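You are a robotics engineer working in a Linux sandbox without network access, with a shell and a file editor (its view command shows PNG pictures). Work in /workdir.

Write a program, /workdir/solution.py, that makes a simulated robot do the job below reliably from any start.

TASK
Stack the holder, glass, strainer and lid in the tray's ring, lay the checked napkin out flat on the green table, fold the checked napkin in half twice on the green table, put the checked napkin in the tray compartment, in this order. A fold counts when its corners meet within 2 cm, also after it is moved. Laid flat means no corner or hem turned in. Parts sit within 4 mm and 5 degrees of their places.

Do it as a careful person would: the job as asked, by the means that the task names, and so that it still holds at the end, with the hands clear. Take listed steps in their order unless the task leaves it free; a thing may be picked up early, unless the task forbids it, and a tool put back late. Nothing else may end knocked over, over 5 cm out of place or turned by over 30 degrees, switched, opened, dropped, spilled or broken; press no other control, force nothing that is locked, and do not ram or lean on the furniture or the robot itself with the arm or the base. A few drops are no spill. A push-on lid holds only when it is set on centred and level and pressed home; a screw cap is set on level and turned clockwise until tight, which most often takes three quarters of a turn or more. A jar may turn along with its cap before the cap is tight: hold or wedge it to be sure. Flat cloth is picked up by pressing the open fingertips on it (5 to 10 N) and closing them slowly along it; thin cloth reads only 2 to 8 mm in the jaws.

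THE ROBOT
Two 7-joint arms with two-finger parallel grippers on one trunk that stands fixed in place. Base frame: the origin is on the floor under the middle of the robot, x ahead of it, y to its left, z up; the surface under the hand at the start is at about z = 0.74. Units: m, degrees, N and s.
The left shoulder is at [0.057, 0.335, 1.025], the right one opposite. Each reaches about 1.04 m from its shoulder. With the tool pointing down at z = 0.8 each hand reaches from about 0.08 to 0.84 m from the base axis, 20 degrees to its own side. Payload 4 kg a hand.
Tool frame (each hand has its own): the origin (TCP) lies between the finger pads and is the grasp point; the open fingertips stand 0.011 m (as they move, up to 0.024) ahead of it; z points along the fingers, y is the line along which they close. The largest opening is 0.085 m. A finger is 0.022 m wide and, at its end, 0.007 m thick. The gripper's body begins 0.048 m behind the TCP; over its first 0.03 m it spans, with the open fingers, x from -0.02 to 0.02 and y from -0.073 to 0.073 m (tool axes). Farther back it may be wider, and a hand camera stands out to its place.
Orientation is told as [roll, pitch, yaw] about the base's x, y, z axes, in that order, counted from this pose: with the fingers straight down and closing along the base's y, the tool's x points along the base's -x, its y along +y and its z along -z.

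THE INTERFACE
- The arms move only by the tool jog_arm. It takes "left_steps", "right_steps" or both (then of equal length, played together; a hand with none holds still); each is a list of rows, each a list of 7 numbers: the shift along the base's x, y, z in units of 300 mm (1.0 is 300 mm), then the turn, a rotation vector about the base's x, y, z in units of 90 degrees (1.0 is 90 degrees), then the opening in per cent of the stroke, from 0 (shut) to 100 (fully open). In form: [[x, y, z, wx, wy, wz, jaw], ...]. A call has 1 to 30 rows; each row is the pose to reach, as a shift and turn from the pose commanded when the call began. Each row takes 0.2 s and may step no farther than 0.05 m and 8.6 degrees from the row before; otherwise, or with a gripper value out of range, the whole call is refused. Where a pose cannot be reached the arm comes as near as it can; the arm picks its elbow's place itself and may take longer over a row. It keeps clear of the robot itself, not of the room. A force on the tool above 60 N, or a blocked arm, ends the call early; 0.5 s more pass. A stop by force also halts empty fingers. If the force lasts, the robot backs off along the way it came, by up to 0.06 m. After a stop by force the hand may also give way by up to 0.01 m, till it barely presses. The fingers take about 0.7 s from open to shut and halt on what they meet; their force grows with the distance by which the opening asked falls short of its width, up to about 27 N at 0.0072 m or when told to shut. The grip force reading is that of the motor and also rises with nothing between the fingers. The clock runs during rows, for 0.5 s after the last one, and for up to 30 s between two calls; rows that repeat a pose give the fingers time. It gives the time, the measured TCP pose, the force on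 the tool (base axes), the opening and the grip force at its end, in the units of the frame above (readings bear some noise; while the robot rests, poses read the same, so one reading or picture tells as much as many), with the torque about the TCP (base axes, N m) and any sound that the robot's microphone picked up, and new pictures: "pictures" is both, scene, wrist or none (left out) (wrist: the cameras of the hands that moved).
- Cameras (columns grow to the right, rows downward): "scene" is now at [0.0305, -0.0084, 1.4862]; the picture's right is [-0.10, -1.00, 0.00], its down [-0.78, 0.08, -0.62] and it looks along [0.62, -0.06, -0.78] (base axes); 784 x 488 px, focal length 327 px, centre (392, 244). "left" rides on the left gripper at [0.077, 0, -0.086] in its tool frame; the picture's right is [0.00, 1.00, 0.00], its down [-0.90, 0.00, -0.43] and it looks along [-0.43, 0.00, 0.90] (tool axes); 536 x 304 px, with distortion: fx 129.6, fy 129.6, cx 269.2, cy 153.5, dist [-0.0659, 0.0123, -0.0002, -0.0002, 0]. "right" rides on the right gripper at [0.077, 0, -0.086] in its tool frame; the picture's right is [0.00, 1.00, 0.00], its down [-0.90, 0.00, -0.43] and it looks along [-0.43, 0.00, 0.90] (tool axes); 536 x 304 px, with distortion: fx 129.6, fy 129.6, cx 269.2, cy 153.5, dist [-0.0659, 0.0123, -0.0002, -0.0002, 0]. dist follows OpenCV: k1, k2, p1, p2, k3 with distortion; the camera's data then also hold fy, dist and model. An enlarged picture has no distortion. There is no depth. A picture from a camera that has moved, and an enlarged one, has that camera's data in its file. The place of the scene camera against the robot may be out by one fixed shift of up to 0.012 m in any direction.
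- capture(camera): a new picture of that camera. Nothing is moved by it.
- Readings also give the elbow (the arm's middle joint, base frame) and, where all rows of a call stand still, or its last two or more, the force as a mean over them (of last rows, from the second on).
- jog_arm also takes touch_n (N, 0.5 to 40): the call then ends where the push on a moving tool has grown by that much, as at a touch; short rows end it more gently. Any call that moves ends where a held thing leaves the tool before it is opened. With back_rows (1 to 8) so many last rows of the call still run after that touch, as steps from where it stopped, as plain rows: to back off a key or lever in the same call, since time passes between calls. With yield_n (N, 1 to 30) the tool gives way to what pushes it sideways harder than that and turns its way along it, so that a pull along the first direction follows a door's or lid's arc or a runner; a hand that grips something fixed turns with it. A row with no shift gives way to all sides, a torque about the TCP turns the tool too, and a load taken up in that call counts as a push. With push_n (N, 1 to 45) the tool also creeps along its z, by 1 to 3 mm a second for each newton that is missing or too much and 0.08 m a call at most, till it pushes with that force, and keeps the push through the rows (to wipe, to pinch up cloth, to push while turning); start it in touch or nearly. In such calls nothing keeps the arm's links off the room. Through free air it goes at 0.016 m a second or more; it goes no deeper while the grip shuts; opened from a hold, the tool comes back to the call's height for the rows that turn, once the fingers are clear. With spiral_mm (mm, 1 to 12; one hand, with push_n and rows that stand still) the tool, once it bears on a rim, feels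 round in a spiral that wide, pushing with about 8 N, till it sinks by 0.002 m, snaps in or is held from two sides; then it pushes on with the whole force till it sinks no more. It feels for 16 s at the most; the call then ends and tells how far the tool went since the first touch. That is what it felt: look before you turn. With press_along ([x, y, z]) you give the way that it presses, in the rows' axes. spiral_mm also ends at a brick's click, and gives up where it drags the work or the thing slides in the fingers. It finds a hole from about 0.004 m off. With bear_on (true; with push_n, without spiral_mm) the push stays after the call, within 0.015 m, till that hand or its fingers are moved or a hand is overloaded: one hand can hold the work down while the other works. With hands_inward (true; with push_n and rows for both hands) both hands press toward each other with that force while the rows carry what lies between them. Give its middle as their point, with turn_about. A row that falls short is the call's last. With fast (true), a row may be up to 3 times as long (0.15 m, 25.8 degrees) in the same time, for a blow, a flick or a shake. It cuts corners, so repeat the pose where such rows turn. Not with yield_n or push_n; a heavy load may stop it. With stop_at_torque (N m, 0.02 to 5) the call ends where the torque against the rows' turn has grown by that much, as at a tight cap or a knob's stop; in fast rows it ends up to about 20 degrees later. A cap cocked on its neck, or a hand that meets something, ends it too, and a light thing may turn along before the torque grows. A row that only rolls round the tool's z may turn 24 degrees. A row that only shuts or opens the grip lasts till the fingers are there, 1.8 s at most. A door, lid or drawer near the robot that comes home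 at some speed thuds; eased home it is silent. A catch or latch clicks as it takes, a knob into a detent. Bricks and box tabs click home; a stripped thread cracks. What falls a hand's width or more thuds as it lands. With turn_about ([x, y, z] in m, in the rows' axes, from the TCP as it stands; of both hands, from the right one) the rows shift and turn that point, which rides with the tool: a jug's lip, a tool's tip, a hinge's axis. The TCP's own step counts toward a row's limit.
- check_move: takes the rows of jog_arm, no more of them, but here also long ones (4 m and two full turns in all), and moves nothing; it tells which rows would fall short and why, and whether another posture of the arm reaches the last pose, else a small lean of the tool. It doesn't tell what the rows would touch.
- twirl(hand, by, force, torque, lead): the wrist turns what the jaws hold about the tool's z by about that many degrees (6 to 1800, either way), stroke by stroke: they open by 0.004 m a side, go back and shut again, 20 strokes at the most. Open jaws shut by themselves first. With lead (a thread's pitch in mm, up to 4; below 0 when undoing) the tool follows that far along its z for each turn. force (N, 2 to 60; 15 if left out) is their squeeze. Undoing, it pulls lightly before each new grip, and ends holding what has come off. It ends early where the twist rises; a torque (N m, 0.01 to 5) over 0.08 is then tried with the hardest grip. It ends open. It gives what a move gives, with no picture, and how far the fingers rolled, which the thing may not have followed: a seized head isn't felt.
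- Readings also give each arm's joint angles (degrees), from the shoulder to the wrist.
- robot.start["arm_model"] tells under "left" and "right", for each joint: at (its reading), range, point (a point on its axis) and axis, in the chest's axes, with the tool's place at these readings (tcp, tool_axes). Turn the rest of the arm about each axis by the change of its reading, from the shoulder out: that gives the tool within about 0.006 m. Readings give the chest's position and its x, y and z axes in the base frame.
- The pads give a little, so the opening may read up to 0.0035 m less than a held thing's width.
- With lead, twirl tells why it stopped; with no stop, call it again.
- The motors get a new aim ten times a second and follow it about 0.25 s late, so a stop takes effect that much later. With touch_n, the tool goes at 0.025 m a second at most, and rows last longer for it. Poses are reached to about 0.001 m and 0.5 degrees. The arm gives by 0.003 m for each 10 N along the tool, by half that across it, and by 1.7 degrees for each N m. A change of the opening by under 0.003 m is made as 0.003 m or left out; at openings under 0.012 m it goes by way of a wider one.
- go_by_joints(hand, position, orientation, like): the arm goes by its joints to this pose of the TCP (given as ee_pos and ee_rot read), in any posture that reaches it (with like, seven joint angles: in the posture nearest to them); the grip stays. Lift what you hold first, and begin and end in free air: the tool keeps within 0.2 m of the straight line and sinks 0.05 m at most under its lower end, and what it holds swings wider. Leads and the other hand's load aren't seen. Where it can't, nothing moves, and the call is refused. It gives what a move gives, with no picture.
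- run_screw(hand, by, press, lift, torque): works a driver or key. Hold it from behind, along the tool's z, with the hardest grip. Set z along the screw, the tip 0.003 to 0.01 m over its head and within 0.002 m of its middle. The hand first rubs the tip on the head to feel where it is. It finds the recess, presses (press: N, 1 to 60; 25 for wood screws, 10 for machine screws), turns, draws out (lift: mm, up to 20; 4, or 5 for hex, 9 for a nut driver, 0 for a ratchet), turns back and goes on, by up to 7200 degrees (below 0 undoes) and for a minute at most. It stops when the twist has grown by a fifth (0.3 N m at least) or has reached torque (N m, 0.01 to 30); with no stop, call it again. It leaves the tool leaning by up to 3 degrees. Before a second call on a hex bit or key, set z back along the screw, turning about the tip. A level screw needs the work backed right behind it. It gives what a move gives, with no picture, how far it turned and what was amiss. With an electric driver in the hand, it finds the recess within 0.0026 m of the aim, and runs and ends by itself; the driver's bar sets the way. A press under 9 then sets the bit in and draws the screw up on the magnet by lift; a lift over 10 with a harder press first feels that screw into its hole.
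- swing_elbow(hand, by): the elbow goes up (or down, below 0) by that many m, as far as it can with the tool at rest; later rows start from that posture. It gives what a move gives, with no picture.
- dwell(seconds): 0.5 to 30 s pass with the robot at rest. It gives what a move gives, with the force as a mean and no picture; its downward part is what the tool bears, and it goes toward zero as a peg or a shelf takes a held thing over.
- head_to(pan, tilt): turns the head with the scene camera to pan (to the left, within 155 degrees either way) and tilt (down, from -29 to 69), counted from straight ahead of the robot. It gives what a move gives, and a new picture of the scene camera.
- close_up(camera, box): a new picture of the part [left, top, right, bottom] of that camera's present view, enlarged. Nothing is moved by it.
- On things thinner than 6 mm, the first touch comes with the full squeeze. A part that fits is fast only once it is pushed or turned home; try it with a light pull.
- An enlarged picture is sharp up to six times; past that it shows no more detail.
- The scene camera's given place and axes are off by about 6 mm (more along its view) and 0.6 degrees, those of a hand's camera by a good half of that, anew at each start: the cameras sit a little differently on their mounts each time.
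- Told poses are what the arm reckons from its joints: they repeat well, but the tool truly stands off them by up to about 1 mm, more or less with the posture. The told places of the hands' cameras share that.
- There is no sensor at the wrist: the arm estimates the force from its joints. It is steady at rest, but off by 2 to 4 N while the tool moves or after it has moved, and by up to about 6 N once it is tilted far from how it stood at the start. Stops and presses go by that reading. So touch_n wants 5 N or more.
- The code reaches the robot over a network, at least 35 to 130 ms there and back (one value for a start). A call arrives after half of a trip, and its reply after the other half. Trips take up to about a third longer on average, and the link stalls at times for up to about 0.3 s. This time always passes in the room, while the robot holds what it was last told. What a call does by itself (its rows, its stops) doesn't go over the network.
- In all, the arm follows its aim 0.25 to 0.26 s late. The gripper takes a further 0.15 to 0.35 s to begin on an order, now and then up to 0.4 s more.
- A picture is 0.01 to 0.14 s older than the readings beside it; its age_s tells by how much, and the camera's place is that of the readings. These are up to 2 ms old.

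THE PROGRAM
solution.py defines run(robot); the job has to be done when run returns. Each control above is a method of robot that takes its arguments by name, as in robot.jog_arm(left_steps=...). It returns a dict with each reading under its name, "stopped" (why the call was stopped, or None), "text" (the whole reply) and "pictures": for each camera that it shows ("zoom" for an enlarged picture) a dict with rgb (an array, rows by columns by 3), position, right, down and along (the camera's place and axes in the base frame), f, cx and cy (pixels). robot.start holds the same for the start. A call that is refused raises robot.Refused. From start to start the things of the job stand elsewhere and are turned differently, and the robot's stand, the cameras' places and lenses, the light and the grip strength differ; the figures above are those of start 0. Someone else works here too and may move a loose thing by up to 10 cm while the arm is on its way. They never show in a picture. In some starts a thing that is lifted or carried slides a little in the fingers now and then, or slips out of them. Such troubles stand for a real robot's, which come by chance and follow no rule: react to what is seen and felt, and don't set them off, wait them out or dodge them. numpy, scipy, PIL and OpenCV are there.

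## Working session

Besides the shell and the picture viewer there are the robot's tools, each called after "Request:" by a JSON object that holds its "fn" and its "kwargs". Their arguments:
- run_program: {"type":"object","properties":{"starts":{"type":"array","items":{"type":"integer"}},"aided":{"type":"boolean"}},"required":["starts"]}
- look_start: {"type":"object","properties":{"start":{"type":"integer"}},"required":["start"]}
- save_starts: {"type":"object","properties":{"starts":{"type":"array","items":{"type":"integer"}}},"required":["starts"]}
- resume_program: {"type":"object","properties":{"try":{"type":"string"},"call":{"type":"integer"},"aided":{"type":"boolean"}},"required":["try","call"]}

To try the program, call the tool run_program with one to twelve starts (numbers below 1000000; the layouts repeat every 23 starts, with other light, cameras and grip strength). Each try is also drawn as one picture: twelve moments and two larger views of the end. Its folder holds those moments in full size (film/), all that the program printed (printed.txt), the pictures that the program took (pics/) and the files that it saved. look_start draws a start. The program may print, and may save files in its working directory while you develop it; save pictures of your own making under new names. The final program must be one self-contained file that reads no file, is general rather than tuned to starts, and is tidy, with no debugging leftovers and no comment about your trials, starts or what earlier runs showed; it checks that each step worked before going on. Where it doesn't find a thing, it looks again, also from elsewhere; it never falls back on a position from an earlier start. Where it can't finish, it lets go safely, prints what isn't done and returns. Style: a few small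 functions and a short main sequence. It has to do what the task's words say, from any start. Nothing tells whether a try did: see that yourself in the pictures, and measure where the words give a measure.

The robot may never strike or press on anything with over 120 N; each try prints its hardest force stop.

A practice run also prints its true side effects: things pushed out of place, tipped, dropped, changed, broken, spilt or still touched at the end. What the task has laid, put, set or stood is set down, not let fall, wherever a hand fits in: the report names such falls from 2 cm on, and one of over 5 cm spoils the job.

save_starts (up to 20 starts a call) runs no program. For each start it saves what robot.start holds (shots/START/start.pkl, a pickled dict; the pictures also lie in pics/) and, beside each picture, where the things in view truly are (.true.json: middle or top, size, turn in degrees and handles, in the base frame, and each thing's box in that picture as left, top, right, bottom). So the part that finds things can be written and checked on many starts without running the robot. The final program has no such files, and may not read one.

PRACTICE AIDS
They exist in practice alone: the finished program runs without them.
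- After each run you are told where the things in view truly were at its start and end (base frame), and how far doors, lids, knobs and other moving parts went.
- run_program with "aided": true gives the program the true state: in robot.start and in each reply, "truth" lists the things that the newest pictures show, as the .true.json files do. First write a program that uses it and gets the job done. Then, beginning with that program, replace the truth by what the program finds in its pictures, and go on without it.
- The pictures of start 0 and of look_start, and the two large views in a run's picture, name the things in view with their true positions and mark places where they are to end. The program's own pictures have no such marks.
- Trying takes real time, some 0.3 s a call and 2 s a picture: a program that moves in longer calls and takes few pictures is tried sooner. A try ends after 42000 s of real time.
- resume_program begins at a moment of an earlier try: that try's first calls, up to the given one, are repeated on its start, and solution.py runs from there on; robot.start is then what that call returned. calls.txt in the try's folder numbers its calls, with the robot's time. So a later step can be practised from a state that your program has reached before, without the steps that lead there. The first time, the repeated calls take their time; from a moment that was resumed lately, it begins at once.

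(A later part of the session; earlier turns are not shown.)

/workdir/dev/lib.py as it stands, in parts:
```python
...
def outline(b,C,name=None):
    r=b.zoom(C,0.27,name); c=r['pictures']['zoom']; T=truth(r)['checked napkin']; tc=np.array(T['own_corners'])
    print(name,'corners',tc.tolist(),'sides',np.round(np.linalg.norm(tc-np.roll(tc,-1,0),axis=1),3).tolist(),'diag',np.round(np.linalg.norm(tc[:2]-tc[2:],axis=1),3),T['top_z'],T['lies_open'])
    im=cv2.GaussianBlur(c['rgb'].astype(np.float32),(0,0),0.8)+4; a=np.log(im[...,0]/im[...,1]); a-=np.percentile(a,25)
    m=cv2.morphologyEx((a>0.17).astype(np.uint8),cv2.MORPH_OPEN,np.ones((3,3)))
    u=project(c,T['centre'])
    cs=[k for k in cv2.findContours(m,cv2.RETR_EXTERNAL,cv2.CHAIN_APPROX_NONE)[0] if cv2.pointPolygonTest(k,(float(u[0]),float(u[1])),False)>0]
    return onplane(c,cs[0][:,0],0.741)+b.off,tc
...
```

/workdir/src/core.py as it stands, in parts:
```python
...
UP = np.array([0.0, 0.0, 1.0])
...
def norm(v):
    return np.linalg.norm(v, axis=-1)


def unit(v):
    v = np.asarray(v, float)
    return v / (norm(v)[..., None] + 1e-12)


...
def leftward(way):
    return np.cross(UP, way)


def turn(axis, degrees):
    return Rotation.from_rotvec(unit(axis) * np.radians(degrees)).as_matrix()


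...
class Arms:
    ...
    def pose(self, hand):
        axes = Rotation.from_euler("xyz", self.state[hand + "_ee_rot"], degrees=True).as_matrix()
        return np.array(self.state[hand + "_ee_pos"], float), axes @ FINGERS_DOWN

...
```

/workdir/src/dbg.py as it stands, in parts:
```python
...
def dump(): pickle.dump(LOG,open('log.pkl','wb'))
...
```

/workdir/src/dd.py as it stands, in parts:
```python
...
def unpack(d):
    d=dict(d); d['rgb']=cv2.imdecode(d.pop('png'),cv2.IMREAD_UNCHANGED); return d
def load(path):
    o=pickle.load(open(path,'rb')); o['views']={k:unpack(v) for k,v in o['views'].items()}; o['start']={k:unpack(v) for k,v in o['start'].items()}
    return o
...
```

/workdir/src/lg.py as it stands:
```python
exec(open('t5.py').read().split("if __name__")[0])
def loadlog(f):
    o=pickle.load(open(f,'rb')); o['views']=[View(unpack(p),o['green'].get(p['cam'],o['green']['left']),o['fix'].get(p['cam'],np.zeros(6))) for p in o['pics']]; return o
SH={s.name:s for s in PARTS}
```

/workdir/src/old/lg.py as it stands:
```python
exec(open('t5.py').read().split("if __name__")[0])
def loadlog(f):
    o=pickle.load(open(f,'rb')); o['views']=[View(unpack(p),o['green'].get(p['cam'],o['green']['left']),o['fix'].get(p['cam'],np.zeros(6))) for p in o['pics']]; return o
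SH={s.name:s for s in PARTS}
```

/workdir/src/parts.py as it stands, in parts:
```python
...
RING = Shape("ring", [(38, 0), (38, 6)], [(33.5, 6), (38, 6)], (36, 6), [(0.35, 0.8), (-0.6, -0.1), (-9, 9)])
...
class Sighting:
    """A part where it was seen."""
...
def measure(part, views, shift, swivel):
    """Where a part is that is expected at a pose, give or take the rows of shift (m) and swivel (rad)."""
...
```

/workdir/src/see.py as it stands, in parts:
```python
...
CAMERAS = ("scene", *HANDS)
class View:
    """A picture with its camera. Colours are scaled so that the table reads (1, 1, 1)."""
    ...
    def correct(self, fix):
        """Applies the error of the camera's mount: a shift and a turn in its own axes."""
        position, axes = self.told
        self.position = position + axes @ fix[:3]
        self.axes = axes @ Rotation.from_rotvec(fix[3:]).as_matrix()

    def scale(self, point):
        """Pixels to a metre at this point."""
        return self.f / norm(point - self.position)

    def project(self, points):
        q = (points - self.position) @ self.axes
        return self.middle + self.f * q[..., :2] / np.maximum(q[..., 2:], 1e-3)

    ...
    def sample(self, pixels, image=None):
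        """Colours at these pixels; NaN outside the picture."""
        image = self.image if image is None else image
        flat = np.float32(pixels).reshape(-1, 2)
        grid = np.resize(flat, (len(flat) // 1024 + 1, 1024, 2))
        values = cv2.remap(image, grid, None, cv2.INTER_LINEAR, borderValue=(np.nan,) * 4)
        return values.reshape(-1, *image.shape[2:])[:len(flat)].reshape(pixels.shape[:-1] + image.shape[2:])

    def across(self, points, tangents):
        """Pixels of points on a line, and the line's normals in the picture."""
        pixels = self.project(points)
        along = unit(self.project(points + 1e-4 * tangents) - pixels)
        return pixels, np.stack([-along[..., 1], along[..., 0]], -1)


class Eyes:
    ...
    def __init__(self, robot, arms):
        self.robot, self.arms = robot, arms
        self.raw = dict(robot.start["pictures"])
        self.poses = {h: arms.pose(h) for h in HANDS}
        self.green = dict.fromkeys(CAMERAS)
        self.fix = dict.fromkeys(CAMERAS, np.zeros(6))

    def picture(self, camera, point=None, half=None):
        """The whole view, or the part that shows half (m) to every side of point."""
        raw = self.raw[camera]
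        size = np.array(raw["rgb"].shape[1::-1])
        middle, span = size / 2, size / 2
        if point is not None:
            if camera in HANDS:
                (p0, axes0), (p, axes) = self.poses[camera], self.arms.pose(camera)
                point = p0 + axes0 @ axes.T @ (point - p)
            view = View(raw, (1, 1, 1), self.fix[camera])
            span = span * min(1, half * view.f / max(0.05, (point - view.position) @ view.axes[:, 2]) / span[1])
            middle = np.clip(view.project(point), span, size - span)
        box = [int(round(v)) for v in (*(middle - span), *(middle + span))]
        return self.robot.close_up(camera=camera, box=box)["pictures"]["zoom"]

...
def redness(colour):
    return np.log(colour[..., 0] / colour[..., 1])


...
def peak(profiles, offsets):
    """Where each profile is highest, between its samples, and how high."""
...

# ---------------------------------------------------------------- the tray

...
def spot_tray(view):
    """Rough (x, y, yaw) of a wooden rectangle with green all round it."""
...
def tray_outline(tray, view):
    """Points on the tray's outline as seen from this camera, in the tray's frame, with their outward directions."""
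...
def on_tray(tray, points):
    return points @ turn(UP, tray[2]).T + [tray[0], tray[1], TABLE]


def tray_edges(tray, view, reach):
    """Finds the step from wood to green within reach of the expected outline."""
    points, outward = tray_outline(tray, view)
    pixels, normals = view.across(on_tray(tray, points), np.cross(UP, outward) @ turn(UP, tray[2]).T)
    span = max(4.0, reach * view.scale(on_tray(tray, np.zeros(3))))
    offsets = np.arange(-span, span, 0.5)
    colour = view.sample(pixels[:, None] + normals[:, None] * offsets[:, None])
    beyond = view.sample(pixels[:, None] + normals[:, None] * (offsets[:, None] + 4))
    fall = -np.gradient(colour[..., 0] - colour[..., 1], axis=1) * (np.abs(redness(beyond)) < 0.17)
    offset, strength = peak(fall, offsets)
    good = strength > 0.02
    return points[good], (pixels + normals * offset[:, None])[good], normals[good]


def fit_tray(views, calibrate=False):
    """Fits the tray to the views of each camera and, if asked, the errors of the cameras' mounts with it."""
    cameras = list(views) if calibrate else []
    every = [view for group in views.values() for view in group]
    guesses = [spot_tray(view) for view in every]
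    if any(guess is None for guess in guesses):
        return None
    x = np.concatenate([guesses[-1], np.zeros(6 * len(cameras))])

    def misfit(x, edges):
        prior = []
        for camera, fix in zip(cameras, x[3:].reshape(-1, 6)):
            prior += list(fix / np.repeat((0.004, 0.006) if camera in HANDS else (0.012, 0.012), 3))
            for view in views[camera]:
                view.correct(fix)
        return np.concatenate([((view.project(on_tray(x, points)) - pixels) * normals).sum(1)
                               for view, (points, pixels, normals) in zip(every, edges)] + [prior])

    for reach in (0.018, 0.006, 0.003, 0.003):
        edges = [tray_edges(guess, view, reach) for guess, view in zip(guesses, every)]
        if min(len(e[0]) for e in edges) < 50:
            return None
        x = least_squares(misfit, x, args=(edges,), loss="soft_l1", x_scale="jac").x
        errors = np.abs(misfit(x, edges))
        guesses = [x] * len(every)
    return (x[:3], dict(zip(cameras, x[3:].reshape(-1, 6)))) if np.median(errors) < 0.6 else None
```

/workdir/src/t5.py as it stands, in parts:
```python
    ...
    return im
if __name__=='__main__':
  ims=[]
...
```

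View /tmp/a.png

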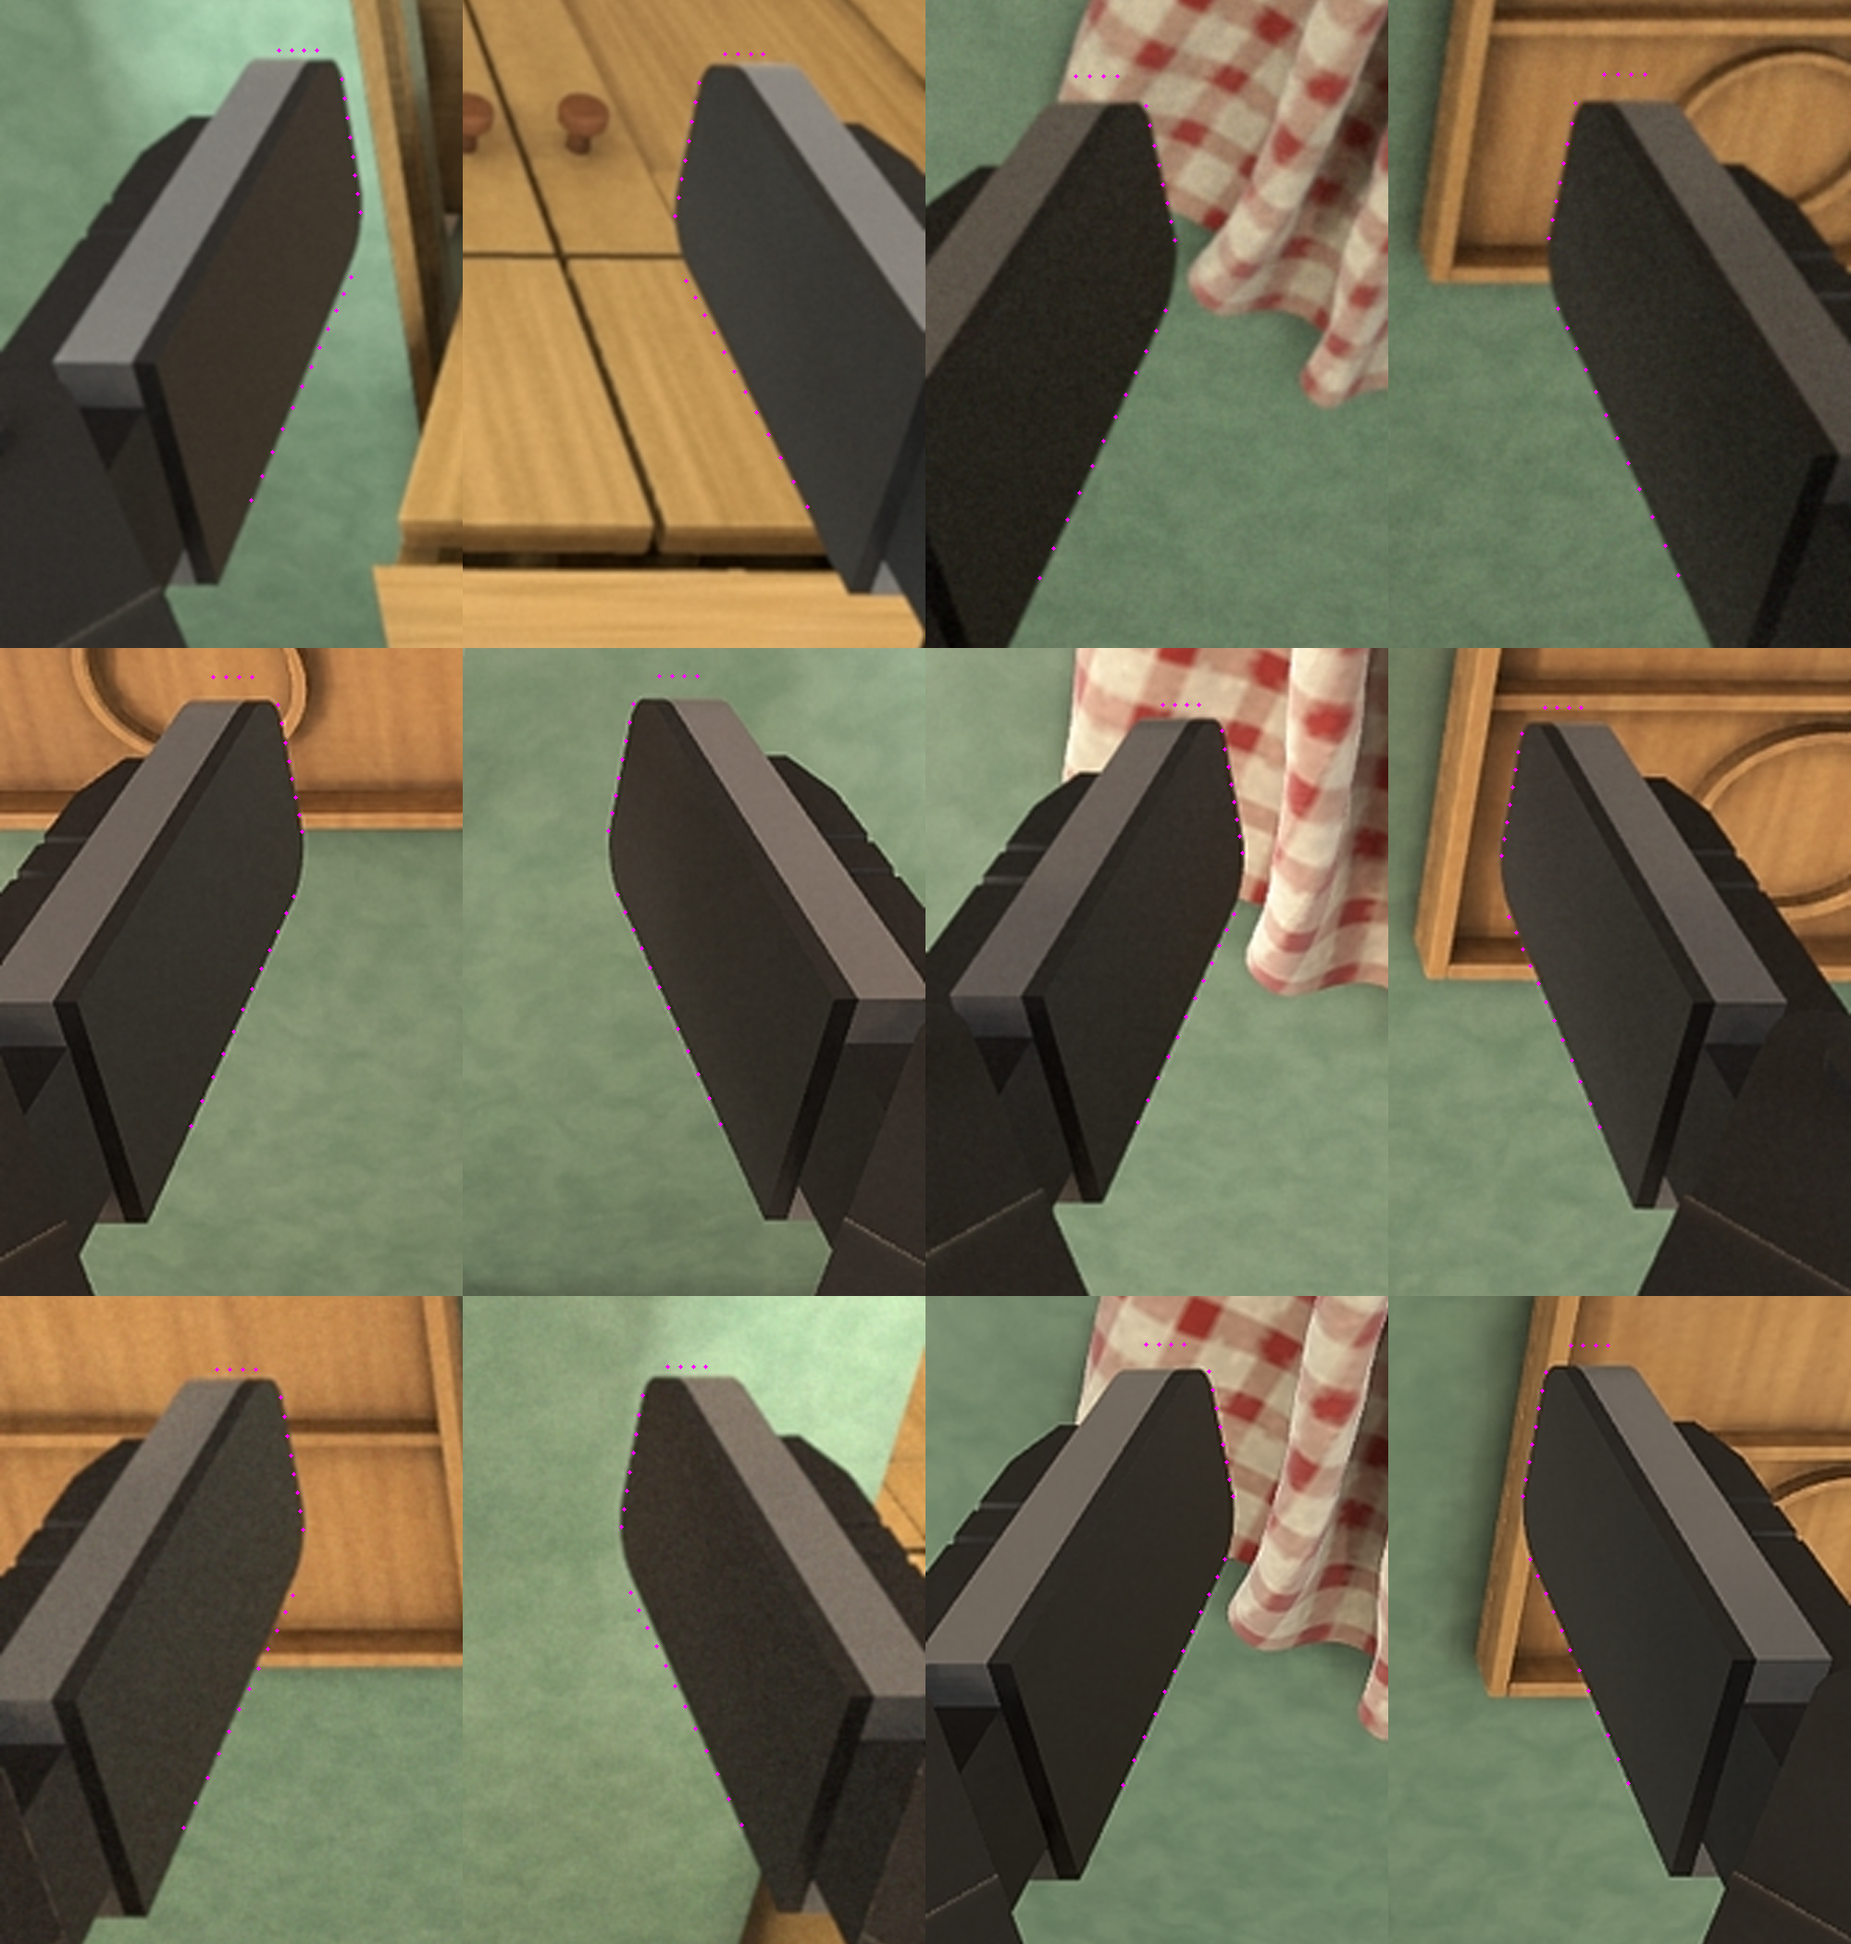

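```bash
cd /workdir/src; cat > /tmp/c6.py <<'E'
exec(open('lg.py').read())
def segs(g):
    za,zb,xc,ye=g
    S=[((0.0095,0.047,za),(0.0095,0.0435,za),5),((0.005,0.0426,zb),(-0.005,0.0426,zb),8),((xc,0.0426,0.002),(xc,0.0426,-0.02),10),((0.011,ye,0.002),(0.011,ye,-0.02),8)]
    P=[];T=[]
    for sg in (1,-1):
        for a,b,n in S:
            a,b=np.array(a)*[1,sg,1],np.array(b)*[1,sg,1]; P+=list(np.linspace(a,b,n)); T+=[sg*unit(b-a)]*n
    return np.array(P),np.array(T)
G0=np.array([0.0075,0.0095,-0.011,0.0441])
def edges(v,pose,g,reach):
    P,T=segs(g); pix,nor=v.across(pose[0]+P@pose[1].T,T@pose[1].T)
    off=np.arange(-reach,reach,0.5); c=v.sample(pix[:,None]+nor[:,None]*off[:,None])
    o,s=peak(norm(np.gradient(c,axis=1)),off); return pix+nor*o[:,None],nor,s>0.01
def res(v,pose,g,fix,e):
    v.correct(fix); P,T=segs(g); return (((v.project(pose[0]+P@pose[1].T)-e[0])*e[1]).sum(1))*e[2]
SIG=np.repeat((0.003,0.005),3)
def coarse(v,pose,g):
    v.correct(np.zeros(6)); P,T=segs(g); W=pose[0]+P@pose[1].T; pix,nor=v.across(W,T@pose[1].T)
    sh=np.stack(np.meshgrid(*[np.arange(-0.014,0.0141,0.0007)]*3),-1).reshape(-1,3)
    u=v.project(W-(sh@v.axes.T)[:,None]); im=cv2.GaussianBlur(np.log(v.image).mean(2),(0,0),1.0)
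    sc=np.clip(np.nan_to_num(v.sample(u+2.5*nor,im)-v.sample(u-2.5*nor,im)),-0.5,0.5).mean(1)
    return np.r_[sh[sc.argmax()],0,0,0],sc.max()
def fit(v,pose,g):
    x,sc=coarse(v,pose,g); v.correct(x)
    for reach in (4,3,3):
        e=edges(v,pose,g,reach); x=least_squares(lambda x:np.r_[res(v,pose,g,x,e),x/SIG],x,loss='soft_l1',x_scale=SIG).x; r=res(v,pose,g,x,e)
    return x,r,e,sc
if __name__=='__main__':
  for it in range(2):
    D=[];ims=[]
    for s in range(12):
      o=pickle.load(open(f'/workdir/runs/032_start{s}/log.pkl','rb'))
      for p in o['pics']:
        pic=unpack(p); v=View(pic,(128,128,128)); pose=o['pose'][p['cam']]; x,r,e,sc=fit(v,pose,G0); D.append((v,pose,x,e,r))
        if it: print(s,p['cam'],x*1000,np.round(np.percentile(np.abs(r),[50,90]),2),round(sc,2))
    print(np.mean([d[2] for d in D],0)*1000,np.std([d[2] for d in D],0)*1000); print(np.round(np.median([d[4] for d in D],0),2))
    def all_(z): return np.concatenate([np.r_[res(v,pose,z[:4],f,e),f/SIG] for (v,pose,_,e,_),f in zip(D,z[4:].reshape(-1,6))])
    z=least_squares(all_,np.r_[G0,np.concatenate([d[2] for d in D])],loss='soft_l1',x_scale=0.003).x; print(z[:4]*1000,z[4:].reshape(-1,6).mean(0)*1000,z[4:].reshape(-1,6).std(0)*1000); G0=z[:4]
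E
python3 - < /tmp/c6.py
```

```text
[-0.2048  1.0224 -1.9509 -2.6709  0.2693  0.2981] [2.5135 1.5157 5.147  1.5888 2.4094 3.163 ]
[-0.54 -0.56  0.45 -0.49 -0.61  0.27  0.3   0.37  0.19  0.32  0.3   0.36  0.24 -0.09 -0.07 -0.12 -0.   -0.02 -0.08 -0.01 -0.02  0.    0.04 -0.3
 -0.25 -0.23 -0.22 -0.18 -0.19 -0.1  -0.09 -0.65 -0.55  0.28 -0.56 -0.63  0.24  0.32  0.3   0.28  0.36  0.35  0.33  0.22 -0.02 -0.05 -0.04 -0.02
 -0.03 -0.    0.    0.02  0.01  0.02 -0.29 -0.28 -0.34 -0.25 -0.22 -0.17 -0.2  -0.12]
[  9.7565  11.979  -11.4835  43.7277] [-0.1986  0.5486  0.5521 -0.0529  0.2848  0.3751] [2.4668 1.4808 5.149  1.3613 2.5779 3.1728]
0 left [  0.4234  -4.1745 -14.7885   1.6213  -0.9521 -16.9935] [0.71 2.25] 0.28
0 right [ 1.9478 -0.7975 11.4682  0.3252  3.634  -0.2776] [0.17 0.36] 0.28
1 left [ 0.0051  2.5304  3.0511 -0.6827  3.1096  0.8519] [0.08 0.25] 0.23
1 right [ 3.1159 -1.5914 -8.9131 -0.1535 -2.6593 -4.5861] [0.75 2.21] 0.25
2 left [-0.3362 -0.691   4.3074 -1.6612  3.0967  2.4972] [0.1  0.27] 0.25
2 right [ -2.097    1.0742   7.747    1.4144   1.8674 -11.0561] [0.32 1.74] 0.24
3 left [ 0.085  -0.0334 -4.135   0.2412 -0.0161  1.3282] [0.09 0.3 ] 0.24
3 right [ 1.3208 -0.3036 -2.6944 -0.0389  0.923  -0.7443] [0.12 0.37] 0.25
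4 left [-1.543   0.901   8.3073 -0.692  -0.1729 -1.4972] [0.14 0.28] 0.25
4 right [  5.9428   3.2321 -10.3603  -1.1948  -0.6234   1.6998] [0.43 2.56] 0.24
5 left [ 0.0335 -0.9049  0.7383 -0.9281  2.49    3.8407] [0.09 0.23] 0.28
5 right [-2.4701 -0.636   0.3485 -2.3946  0.8869  4.8865] [0.26 0.54] 0.26
6 left [  0.7856   2.5725  -9.1188  -5.1945 -10.4906  -2.165 ] [1.05 2.91] 0.21
6 right [-0.9782  0.2607  0.591   0.3336  4.162  -3.4089] [0.17 0.36] 0.24
7 left [ 2.1048 -0.2962  3.512   1.6417 -0.5366 -0.7966] [0.1  0.36] 0.27
7 right [-2.7483 -1.7603  0.7885 -0.236   2.7843  1.9313] [0.07 0.28] 0.25
8 left [-0.0422  1.1816 -4.7044  0.8501 -0.3923 -3.0512] [0.08 0.29] 0.29
8 right [ 0.9368  1.6342 -2.3875  1.8931 -0.5435  1.1841] [0.69 2.01] 0.28
9 left [-0.5665 -0.0043 -1.1697 -2.7366  7.4572 -1.5505] [0.15 0.59] 0.23
9 right [ 1.7359  1.9326  5.7018 -0.2886 -5.1185 -2.8987] [0.1 0.3] 0.23
10 left [-2.0408  0.5035  0.2788  0.3313 -1.0776  0.3367] [0.13 0.3 ] 0.24
10 right [ 2.7478 -1.8764  2.6141  3.0093 -2.8876 -4.9488] [0.13 0.3 ] 0.23
11 left [-1.3511  2.2576 -0.2181  0.2808 -0.3505  3.412 ] [0.08 0.29] 0.25
11 right [ -7.1426  -3.7282 -15.643   -0.7521  -0.427   -0.1551] [0.37 2.55] 0.21
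[-0.0054  0.0534 -1.0283 -0.2088  0.1735 -1.3401] [2.4671 1.8437 6.7804 1.6712 3.4092 4.6571]
[-0.04 -0.08  1.78  0.02 -0.2  -0.03 -0.05  0.06  0.02  0.   -0.   -0.03 -0.03  0.02  0.07 -0.05 -0.03  0.03  0.02 -0.   -0.08 -0.05 -0.03 -0.03
  0.01  0.1  -0.03  0.01  0.01  0.07  0.01 -0.15 -0.19  0.19  0.02 -0.21  0.06  0.03 -0.01  0.04  0.02  0.04 -0.    0.04  0.03 -0.   -0.02  0.02
 -0.03  0.03 -0.03 -0.01 -0.07 -0.08  0.04  0.09  0.11  0.09  0.02 -0.03  0.01  0.02]
[ 10.9297  12.0769 -10.7611  44.2529] [-0.0182 -0.6624 -1.2733 -0.1013  0.2611 -1.3385] [2.4888 1.8578 6.7884 1.7841 3.3295 4.5808]
```

```bash
cd /workdir/src; sed -i 's/((0.011,ye,0.002),(0.011,ye,-0.02),8)/((0.011,ye,-0.02),(0.011,ye,0.002),8)/; s/^G0=.*/G0=np.array([0.0088,0.011,-0.0113,0.0438])/; s/^SIG=.*/SIG=np.array([0.0025,0.0025,0.005,0.005,0.005,0.005])/; s/\*\[np.arange(-0.014,0.0141,0.0007)\]\*3/np.arange(-0.01,0.0101,0.0005),np.arange(-0.01,0.0101,0.0005),np.arange(-0.018,0.0181,0.001)/' /tmp/c6.py; python3 - < /tmp/c6.py
```

```text
[-0.2364  0.864  -0.0119 -0.9436  0.1297 -0.4859] [1.8793 1.5746 3.9732 1.3644 2.4158 2.8831]
[-0.24 -0.29  1.83 -0.15 -0.42  0.03  0.06  0.09  0.08  0.07  0.06  0.04  0.08 -0.16 -0.11 -0.1  -0.1  -0.11 -0.09 -0.08 -0.12 -0.11 -0.1  -0.1
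 -0.08 -0.06 -0.09 -0.05 -0.03 -0.    0.03 -0.24 -0.34  0.21 -0.1  -0.36  0.09  0.07  0.05  0.15  0.12  0.11  0.06  0.1  -0.18 -0.12 -0.08 -0.11
 -0.09 -0.06 -0.09 -0.08 -0.07 -0.08 -0.06 -0.05 -0.04 -0.01 -0.02  0.    0.02  0.03]
[ 10.3757  11.6615 -10.8078  44.1754] [-0.2449  0.1626  0.3622  0.0813  0.191  -0.4834] [1.9216 1.572  3.9749 1.4566 2.3177 2.894 ]
0 left [-4.6256  0.9739  3.5977  0.0351 -5.0745 -4.8454] [0.14 0.3 ] 0.48
0 right [ 2.0914 -1.2194 10.9095  0.8524  2.5654  0.1303] [0.09 0.29] 0.49
1 left [ 0.1259  1.9677  2.5318 -1.7399  2.2131  1.3262] [0.09 0.29] 0.48
1 right [ 0.8304 -0.9514 -4.1773  0.7135  0.1591 -5.4178] [0.07 0.29] 0.44
2 left [-0.299  -1.2119  3.7388 -2.0333  2.7949  2.5277] [0.09 0.31] 0.48
2 right [ 1.1419 -0.0849 -0.0122  0.6224  0.0958  2.38  ] [0.09 0.3 ] 0.48
3 left [-0.0116 -0.5278 -4.7035 -0.063   0.6233  1.0014] [0.08 0.29] 0.46
3 right [ 1.3553 -0.7804 -3.3206 -0.4372  0.5371 -1.0605] [0.1  0.29] 0.46
4 left [-1.5589  0.4448  7.7476 -0.884  -0.1224 -1.4147] [0.12 0.31] 0.48
4 right [ 3.4413  3.8296 -4.415  -0.6552  0.3682  1.3981] [0.07 0.27] 0.43
5 left [ 0.0706 -1.3691  0.1652 -0.7562  2.071   3.8745] [0.09 0.29] 0.49
5 right [-2.6219 -1.0592 -0.2124 -1.534   1.6975  3.7695] [0.23 0.45] 0.48
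6 left [-2.5251  3.4593 -4.2422 -3.1739  0.1238 -3.1629] [0.08 0.32] 0.46
6 right [-0.9626 -0.169   0.037   0.6345  4.0707 -3.4415] [0.18 0.37] 0.47
7 left [ 2.2561 -0.7766  2.9088  1.1737 -1.489  -0.1244] [0.08 0.31] 0.47
7 right [-2.9119 -2.208   0.1695  0.1139  3.6793  1.2868] [0.12 0.33] 0.47
8 left [-0.0341  0.6617 -5.2784  0.0583 -0.6132 -3.2919] [0.11 0.31] 0.48
8 right [-0.7418  2.033   1.7574  2.81   -1.2093 -1.434 ] [0.16 0.3 ] 0.45
9 left [ 0.0828 -0.074  -1.8007  0.5402  3.0569  0.1529] [0.08 0.3 ] 0.47
9 right [ 1.7178  1.5122  5.1242 -0.1195 -5.0174 -3.1909] [0.08 0.29] 0.44
10 left [-2.0989  0.0175 -0.293   0.1417 -0.5515  0.3379] [0.13 0.31] 0.46
10 right [ 2.8577 -2.3963  2.0508  2.2655 -3.5106 -4.4291] [0.08 0.32] 0.45
11 left [-1.4014  1.655  -0.7036 -1.2109  0.057   3.3835] [0.08 0.29] 0.47
11 right [-1.97    0.0549 -2.9059  1.7893 -3.3371 -2.0395] [0.11 1.01] 0.42
[-0.2413  0.1576  0.3614 -0.0357  0.1328 -0.5118] [1.9606 1.5767 3.9769 1.3382 2.459  2.7205]
[-0.07 -0.12  0.76 -0.17 -0.24  0.01 -0.    0.03  0.04 -0.    0.04  0.04  0.02 -0.03 -0.06 -0.06 -0.03 -0.03  0.01 -0.   -0.01 -0.03 -0.09 -0.05
 -0.08 -0.08 -0.01 -0.04  0.01  0.01  0.01 -0.13 -0.13  0.57 -0.11 -0.21  0.02  0.04  0.02  0.01 -0.01  0.01  0.05  0.01 -0.04  0.   -0.02  0.
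 -0.01  0.01  0.02  0.02  0.04 -0.04  0.01 -0.01 -0.05 -0.03  0.04  0.02  0.03  0.04]
[ 10.3615  11.7311 -10.8896  44.1266] [-0.2395  0.2038  0.4586  0.1057  0.1214 -0.5053] [1.9544 1.5775 3.9755 1.3325 2.4676 2.7204]
```

```bash
cd /workdir/src; cp see.py parts.py stack.py core.py old/; python3 - <<'E'
s=open('see.py').read()
a=s.index('def tray_edges'); 
s=s[:a]+'''def tray_edges(tray, view, reach):
    """Finds the step from wood to green within reach of the expected outline."""
    points, outward = tray_outline(tray, view)
    pixels, normals = view.across(on_tray(tray, points), leftward(outward) @ turn(UP, tray[2]).T)
    span = max(4.0, reach * view.scale(on_tray(tray, np.zeros(3))))
    offsets = np.arange(-span, span, 0.5)
    colour = view.sample(pixels[:, None] + normals[:, None] * offsets[:, None])
    beyond = view.sample(pixels[:, None] + normals[:, None] * (offsets[:, None] + 4))
    fall = -np.gradient(colour[..., 0] - colour[..., 1], axis=1) * (np.abs(redness(beyond)) < 0.17)
    offset, strength = peak(fall, offsets)
    good = strength > 0.02
    return points[good], (pixels + normals * offset[:, None])[good], normals[good]


def fit_tray(views, mounts):
    """Fits the tray's (x, y, yaw) to one view of each camera, and the cameras' mounts with it."""
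    guesses = {camera: spot_tray(view) for camera, view in views.items()}
    if any(guess is None for guess in guesses.values()):
        return None
    x = np.concatenate([guesses["left"], *(mounts[camera].fix for camera in views)])

    def misfit(x, edges):
        errors = []
        for (camera, view), fix in zip(views.items(), x[3:].reshape(-1, 6)):
            points, pixels, normals = edges[camera]
            view.correct(fix)
            errors += [((view.project(on_tray(x, points)) - pixels) * normals).sum(1), mounts[camera].doubt(fix)]
        return np.concatenate(errors)

    for reach in (0.018, 0.006, 0.003, 0.003):
        edges = {camera: tray_edges(guesses[camera], view, reach) for camera, view in views.items()}
        if min(len(found[0]) for found in edges.values()) < 50:
            return None
        x = least_squares(misfit, x, args=(edges,), loss="soft_l1", x_scale="jac").x
        if np.median(np.abs(misfit(x, edges))) > 1.5:
            return None
        guesses = dict.fromkeys(views, x)
    for camera, fix in zip(views, x[3:].reshape(-1, 6)):
        mounts[camera].fix = fix
    return x[:3]
'''
a=s.index('# ---------------------------------------------------------------- the tray')
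s=s[:a]+'''class Mount:
    """The error of a camera's mount, and how firmly each part of it is known."""

    PAD_EDGES = np.array([[(9.5, 47, 10.2), (9.5, 43.5, 10.2)], [(5, 42.6, 11.5), (-5, 42.6, 11.5)],
                          [(-11, 42.6, 2), (-11, 42.6, -20)], [(11, 44.1, -20), (11, 44.1, 2)]]) / 1000

    def __init__(self, shift, swivel):
        self.fix = self.known = np.zeros(6)
        self.weight = np.diag(1 / np.array([shift, shift, 2 * shift, swivel, swivel, swivel]))

    def doubt(self, fix):
        return self.weight @ (fix - self.known)

    def fit_fingers(self, view, position, axes):
        """Measures a hand camera's mount by the edges of the wide open fingers; tells whether they were clear."""
        lines = position + np.concatenate([self.PAD_EDGES, self.PAD_EDGES[:, ::-1] * [1, -1, 1]]) @ axes.T
        points = np.linspace(lines[:, 0], lines[:, 1], 8, axis=1).reshape(-1, 3)
        normals = view.across(points, np.repeat(unit(lines[:, 1] - lines[:, 0]), 8, 0))[1]
        shifts = np.mgrid[-8:8:0.5, -8:8:0.5, -16:16].reshape(3, -1).T / 1000
        pixels, light = view.project(points - (shifts @ view.axes.T)[:, None]), np.log(view.image).mean(2)
        contrast = view.sample(pixels + 2.5 * normals, light) - view.sample(pixels - 2.5 * normals, light)
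        fix = self.fix + np.append(shifts[np.clip(np.nan_to_num(contrast), -0.5, 0.5).mean(1).argmax()], np.zeros(3))

        def misfit(fix):
            view.correct(fix)
            return np.append(((view.project(points) - found) * normals).sum(1) * (strength > 0.01), self.doubt(fix))

        offsets = np.arange(-3.5, 3.6, 0.5)
        for _ in range(3):
            view.correct(fix)
            pixels = view.project(points)
            offset, strength = peak(norm(np.gradient(view.sample(pixels[:, None] + normals[:, None] * offsets[:, None]), axis=1)), offsets)
            found = pixels + normals * offset[:, None]
            fit = least_squares(misfit, fix, loss="soft_l1", x_scale=0.003)
            fix = fit.x
        clear = np.mean((np.abs(fit.fun[:-6]) < 0.6) & (strength > 0.01)) > 0.6
        if clear:
            self.fix, self.known, self.weight = fix, fix, fit.jac
        return clear


'''+s[a:]
s=s.replace('''        self.fix = dict.fromkeys(CAMERAS, np.zeros(6))
''','''        self.mounts = {"scene": Mount(0.008, 0.008), "left": Mount(0.002, 0.005), "right": Mount(0.002, 0.005)}
''').replace('self.fix[camera]','self.mounts[camera].fix')
open('see.py','w').write(s)
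E
cat > /tmp/c7.py <<'E'
exec(open('lg.py').read())
for s in (69,62,48):
  o=loadlog(f'/workdir/runs/031_start{s}/log.pkl'); T=o['truth0']['tea tray']['centre']
  for k in (2,3):
    V=lambda i:View(unpack(o['pics'][i]),o['green'][o['pics'][i]['cam']])
    M={"scene": Mount(0.008, 0.008), "left": Mount(0.002, 0.005)}
    v=V(6); n=o['notes'][0]; 
    # tool pose from camera pose
    v0=View(unpack(o['pics'][n['n']-1]),(1,1,1)); P,A=n['pose']; A6=v.axes@v0.axes.T@A; P6=v.position+v.axes@v0.axes.T@(P-v0.position)
    t=time.time(); ok=M['left'].fit_fingers(v,P6,A6); print(s,ok,M['left'].fix*1000,'old',o['fix']['left']*1000,round(time.time()-t,1))
    tray=fit_tray({'scene':V(1),'left':V(k)},M); print('  tray',(tray[:2]-T[:2])*1000,tray[2],'left',M['left'].fix*1000,'scene',M['scene'].fix*1000)
    ring=on_tray(tray,np.array([0.11,0,0.006])); v.correct(M['left'].fix)
    r=measure(Sighting(RING,ring,UP),[v],np.diag([0.003,0.003,0.0001]),0.002*np.eye(3)[:2]); print('  ring',(ring-T-[0.11,0,0])[:2]*1000,(r.foot-T-[0.11,0,0])[:2]*1000)
    if k==3: o['fix']={c:M[c].fix for c in M}; o.pop('views'); pickle.dump(o,open(f'/workdir/runs/031_start{s}/log2.pkl','wb'))
E
python3 - < /tmp/c7.py
```

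```text
69 True [-1.5464  2.7454 -1.431  -0.4073  1.6235 -2.5929] old [-1.6064  2.0979 -3.5395 -2.0152  5.9032 -9.9464] 0.3
  tray [ 2.0041 -0.3373] 0.26246321345773616 left [-2.9801  2.7201 -1.8516 -0.9315 12.6438 -4.3199] scene [-2.9357 -1.0355 -1.1093  8.3727 -5.6865 -3.6421]
  ring [2.003  0.1666] [-1.1929 -0.0993]
69 True [-1.5464  2.7454 -1.431  -0.4073  1.6235 -2.5929] old [-1.6064  2.0979 -3.5395 -2.0152  5.9032 -9.9464] 0.2
  tray [ 1.614  -0.8129] -0.29927181164418376 left [-1.0189  3.7814 -2.0974  8.7288 -2.5577 -2.112 ] scene [-7.3726 -0.4041 -1.5252  8.4177 -0.0895  4.1614]
  ring [ 1.6125 -1.3874] [-0.0304  0.3897]
62 True [ 1.5272  1.9443 -6.072  -0.6368 -0.4848 -0.7397] old [ 2.5356  3.2468 -7.6642  0.0968 -8.4717 12.1661] 0.3
  tray [1.2893 0.4525] 0.15021755811733836 left [ 0.6789  1.8462 -6.3825 -1.6131  5.9128 -1.7073] scene [ 4.0283 -8.2126 -2.364  -2.2413  5.6417 -3.6867]
  ring [1.2889 0.7409] [-0.6648 -0.6338]
62 True [ 1.5272  1.9443 -6.072  -0.6368 -0.4848 -0.7397] old [ 2.5356  3.2468 -7.6642  0.0968 -8.4717 12.1661] 0.1
  tray [ 0.6568 -1.7166] -0.2535852754453275 left [ 2.4317  2.7127 -6.6401  5.8358 -7.2774  0.2474] scene [ 1.8035 -7.0986 -3.375  -2.4366 10.1298  1.8729]
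  ring [ 0.6557 -2.2035] [ 0.1442 -0.0048]
48 True [-6.3345 -0.4712  2.9487  2.2088 -1.9306 -0.6998] old [-5.8755 -0.2596  1.341   2.8189 -0.9936  3.9104] 0.3
  tray [0.8776 0.5159] 0.3981708646331687 left [-7.6789 -0.1949  2.5669  4.5008  8.5047 -2.3098] scene [ -0.1189   0.9763 -15.3469   5.1738  -2.4313  -3.4484]
  ring [0.8749 1.2804] [-0.377   0.4785]
48 True [-6.3345 -0.4712  2.9487  2.2088 -1.9306 -0.6998] old [-5.8755 -0.2596  1.341   2.8189 -0.9936  3.9104] 0.2
  tray [ 1.9631 -1.0303] -0.12117002780962743 left [-5.9592  0.4342  2.3017 10.6764 -5.0567 -0.1915] scene [ -3.3933   0.7315 -14.8659   5.2817   2.8823   3.5637]
  ring [ 1.9628 -1.2629] [0.4654 1.0093]
```

```bash
cd /workdir/src; cat > /tmp/c8.py <<'E'
exec(open('lg.py').read())
CZ={'holder':0.0285,'glass':0.0425,'strainer':0.031,'lid':0.014}
def setup(s,k=3,stiff=False):
    o=loadlog(f'/workdir/runs/031_start{s}/log.pkl'); T=o['truth0']['tea tray']['centre']
    V=lambda i:View(unpack(o['pics'][i]),o['green'][o['pics'][i]['cam']])
    M={"scene": Mount(0.008, 0.008), "left": Mount(0.002, 0.005)}
    v=V(6); n=o['notes'][0]
    v0=View(unpack(o['pics'][n['n']-1]),(1,1,1)); P,A=n['pose']; A6=v.axes@v0.axes.T@A; P6=v.position+v.axes@v0.axes.T@(P-v0.position)
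    M['left'].fit_fingers(v,P6,A6)
    if stiff: M['left'].weight=np.eye(6)*1e6
    sv=V(1); tray=fit_tray({'scene':sv,'left':V(k)},M)
    ring=on_tray(tray,np.array([0.11,0,0.006])); v.correct(M['left'].fix)
    r=measure(Sighting(RING,ring,UP),[v],np.diag([0.003,0.003,0.0001]),0.002*np.eye(3)[:2])
    M['scene'].fix[:3]+=(r.foot-ring)@sv.told[1]
    for v,p in zip(o['views'],o['pics']):
        if p['cam'] in M: v.correct(M[p['cam']].fix)
    o['ring']=r; o['fix']={c:M[c].fix for c in M}
    return o,(tray[:2]-T[:2])*1000,tray[2],(r.foot-T-[0.11,0,0])[:2]*1000
if __name__=='__main__':
 for s in (69,62,48):
  for k,stiff in ((2,0),(3,0),(2,1),(3,1)):
    o,a,b,c=setup(s,k,stiff); print(s,k,stiff,'tray',a.round(1),round(b,2),'ring',c.round(1)); done=set(); out=''
    for n in o['notes'][::-1]:
        t=n['truth']
        if n['tag'] in('approach','placed') and n['name'] in('glass','lid') and t['tilt']<2 and (n['name'],t['centre'][2]) not in done:
            done.add((n['name'],t['centre'][2])); sh=SH[n['name']]; part=Sighting(sh,np.array(t['centre'])-UP*CZ[n['name']],UP); out+=f"  {n['tag'][:3]} {n['name']}"
            for v in o['views'][n['n']-2:n['n']]:
                m=measure(part,[v],np.diag([0.003,0.003,0.00001]),0.0002*np.eye(3)[:2]); out+=str(((m.foot-part.foot)[:2]*1000).round(1))
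    print(out)
E
python3 - < /tmp/c8.py; python3 - <<'E'
import pickle
o=pickle.load(open('/workdir/runs/031_start62/log.pkl','rb'))
for k,v in o['truth0'].items(): print(k,v)
E
```

```text
69 2 0 tray [ 2.  -0.3] 0.26 ring [-1.2 -0.1]
  pla lid[-2.  -0.1][-0.2 -0.1]  pla glass[-1.5 -0.6][-0.7 -0. ]  app glass[-2.2 -0.5][-0.3 -0.3]
69 3 0 tray [ 1.6 -0.8] -0.3 ring [-0.   0.4]
  pla lid[-0.9  0.4][0.7 0.3]  pla glass[-0.4 -0.1][-0.  -0.2]  app glass[1.3 0.7][ 0.2 -0.4]
69 2 1 tray [-0.5 -0.7] -0.12 ring [-0.9  0.5]
  pla lid[-1.7  0.6][0.1 0.5]  pla glass[-1.3  0.1][-0.5  0.1]  app glass[-0.4  0.6][-0.3 -0.2]
69 3 1 tray [0.6 1.7] -0.14 ring [-0.9  0.5]
  pla lid[-1.7  0.6][0.1 0.5]  pla glass[-1.3  0. ][-0.5  0. ]  app glass[-0.2  0.6][-0.3 -0.2]
62 2 0 tray [1.3 0.5] 0.15 ring [-0.7 -0.6]
  pla lid[-1.2 -0.6][-0.  -0.3]  app lid[-2.4 -1. ][-0.7 -0.6]  pla glass[-0.8 -0.9][-1.5 -1.4]
62 3 0 tray [ 0.7 -1.7] -0.25 ring [ 0.1 -0. ]
  pla lid[-0.4  0. ][0.7 0.3]  app lid[-0.4  1.2][-0.1 -0.2]  pla glass[ 0.  -0.2][-0.4 -0.3]
62 2 1 tray [-0.3  0.3] -0.08 ring [-0.5 -0.3]
  pla lid[-1.1 -0.2][0.1 0. ]  app lid[-1.7  0.2][-0.5 -0.4]  pla glass[-0.7 -0.5][-1.3 -0.9]
62 3 1 tray [-0.9  0.3] -0.02 ring [-0.5 -0.3]
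  pla lid[-1.1 -0.3][0.1 0. ]  app lid[-1.7  0. ][-0.5 -0.3]  pla glass[-0.7 -0.5][-1.3 -0.9]
48 2 0 tray [0.9 0.5] 0.4 ring [-0.4  0.5]
  pla lid[-2.2  0.7][-0.   0.4]  pla glass[-0.5  0.2][0.4 0. ]  app glass[-2.2 -0. ][-0.3  0.3]
48 3 0 tray [ 2. -1.] -0.12 ring [0.5 1. ]
  pla lid[-1.4  1.1][0.7 0.8]  pla glass[0.3 0.6][1.1 0.4]  app glass[0.5 1.2][0.3 0.6]
48 2 1 tray [-1.6 -0.4] 0.05 ring [-0.3  1.2]
  pla lid[-2.2  1.3][0.1 0.9]  pla glass[-0.5  0.8][0.4 0.4]  app glass[-0.9  1.1][-0.1  0.9]
48 3 1 tray [1.2 1.3] -0.04 ring [-0.3  1.2]
  pla lid[-2.2  1.3][0.1 0.9]  pla glass[-0.5  0.8][0.5 0.4]  app glass[-0.6  1.2][-0.1  0.8]
glass holder {'name': 'glass holder', 'centre': [0.771, 0.412, 0.78], 'size': [0.091, 0.065, 0.057], 'yaw': 177.0, 'tilt': 16, 'foot_top_z': [0.739, 0.821]}
tea glass {'name': 'tea glass', 'centre': [0.633, 0.53, 0.769], 'size': [0.062, 0.06, 0.085], 'yaw': -175.0, 'tilt': 87, 'foot_top_z': [0.734, 0.803]}
tea strainer {'name': 'tea strainer', 'centre': [0.545, 0.398, 0.783], 'size': [0.065, 0.065, 0.062], 'yaw': -89.0, 'tilt': 0, 'foot_top_z': [0.752, 0.814]}
strainer lid {'name': 'strainer lid', 'centre': [0.461, 0.374, 0.766], 'size': [0.058, 0.058, 0.029], 'yaw': 121.0, 'tilt': 0, 'foot_top_z': [0.752, 0.781]}
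checked napkin {'name': 'checked napkin', 'centre': [0.626, -0.146, 0.752], 'corners': [[0.537, -0.029, 0.748], [0.433, -0.187, 0.741], [0.719, -0.261, 0.742], [0.818, -0.098, 0.741]], 'top_z': 0.779, 'own_corners': [[0.54, -0.042, 0.741], [0.433, -0.187, 0.741], [0.721, -0.245, 0.741], [0.818, -0.098, 0.741]], 'lies_open': 0.56}
green table {'name': 'green table', 'top': [0.715, 0.11, 0.74], 'size': [1.14, 0.68], 'yaw': -90.0}
tray compartment {'name': 'tray compartment', 'top': [0.528, 0.195, 0.746], 'size': [0.22, 0.216], 'yaw': -90.0}
narrow board {'name': 'narrow board', 'centre': [0.6, 0.399, 0.746], 'size': [0.1, 0.33, 0.012], 'yaw': -89.0, 'tilt': 0, 'foot_top_z': [0.74, 0.752]}
tea tray {'name': 'tea tray', 'centre': [0.58, 0.195, 0.75], 'size': [0.236, 0.336, 0.02], 'yaw': -90.0, 'tilt': 0, 'foot_top_z': [0.74, 0.76]}
```

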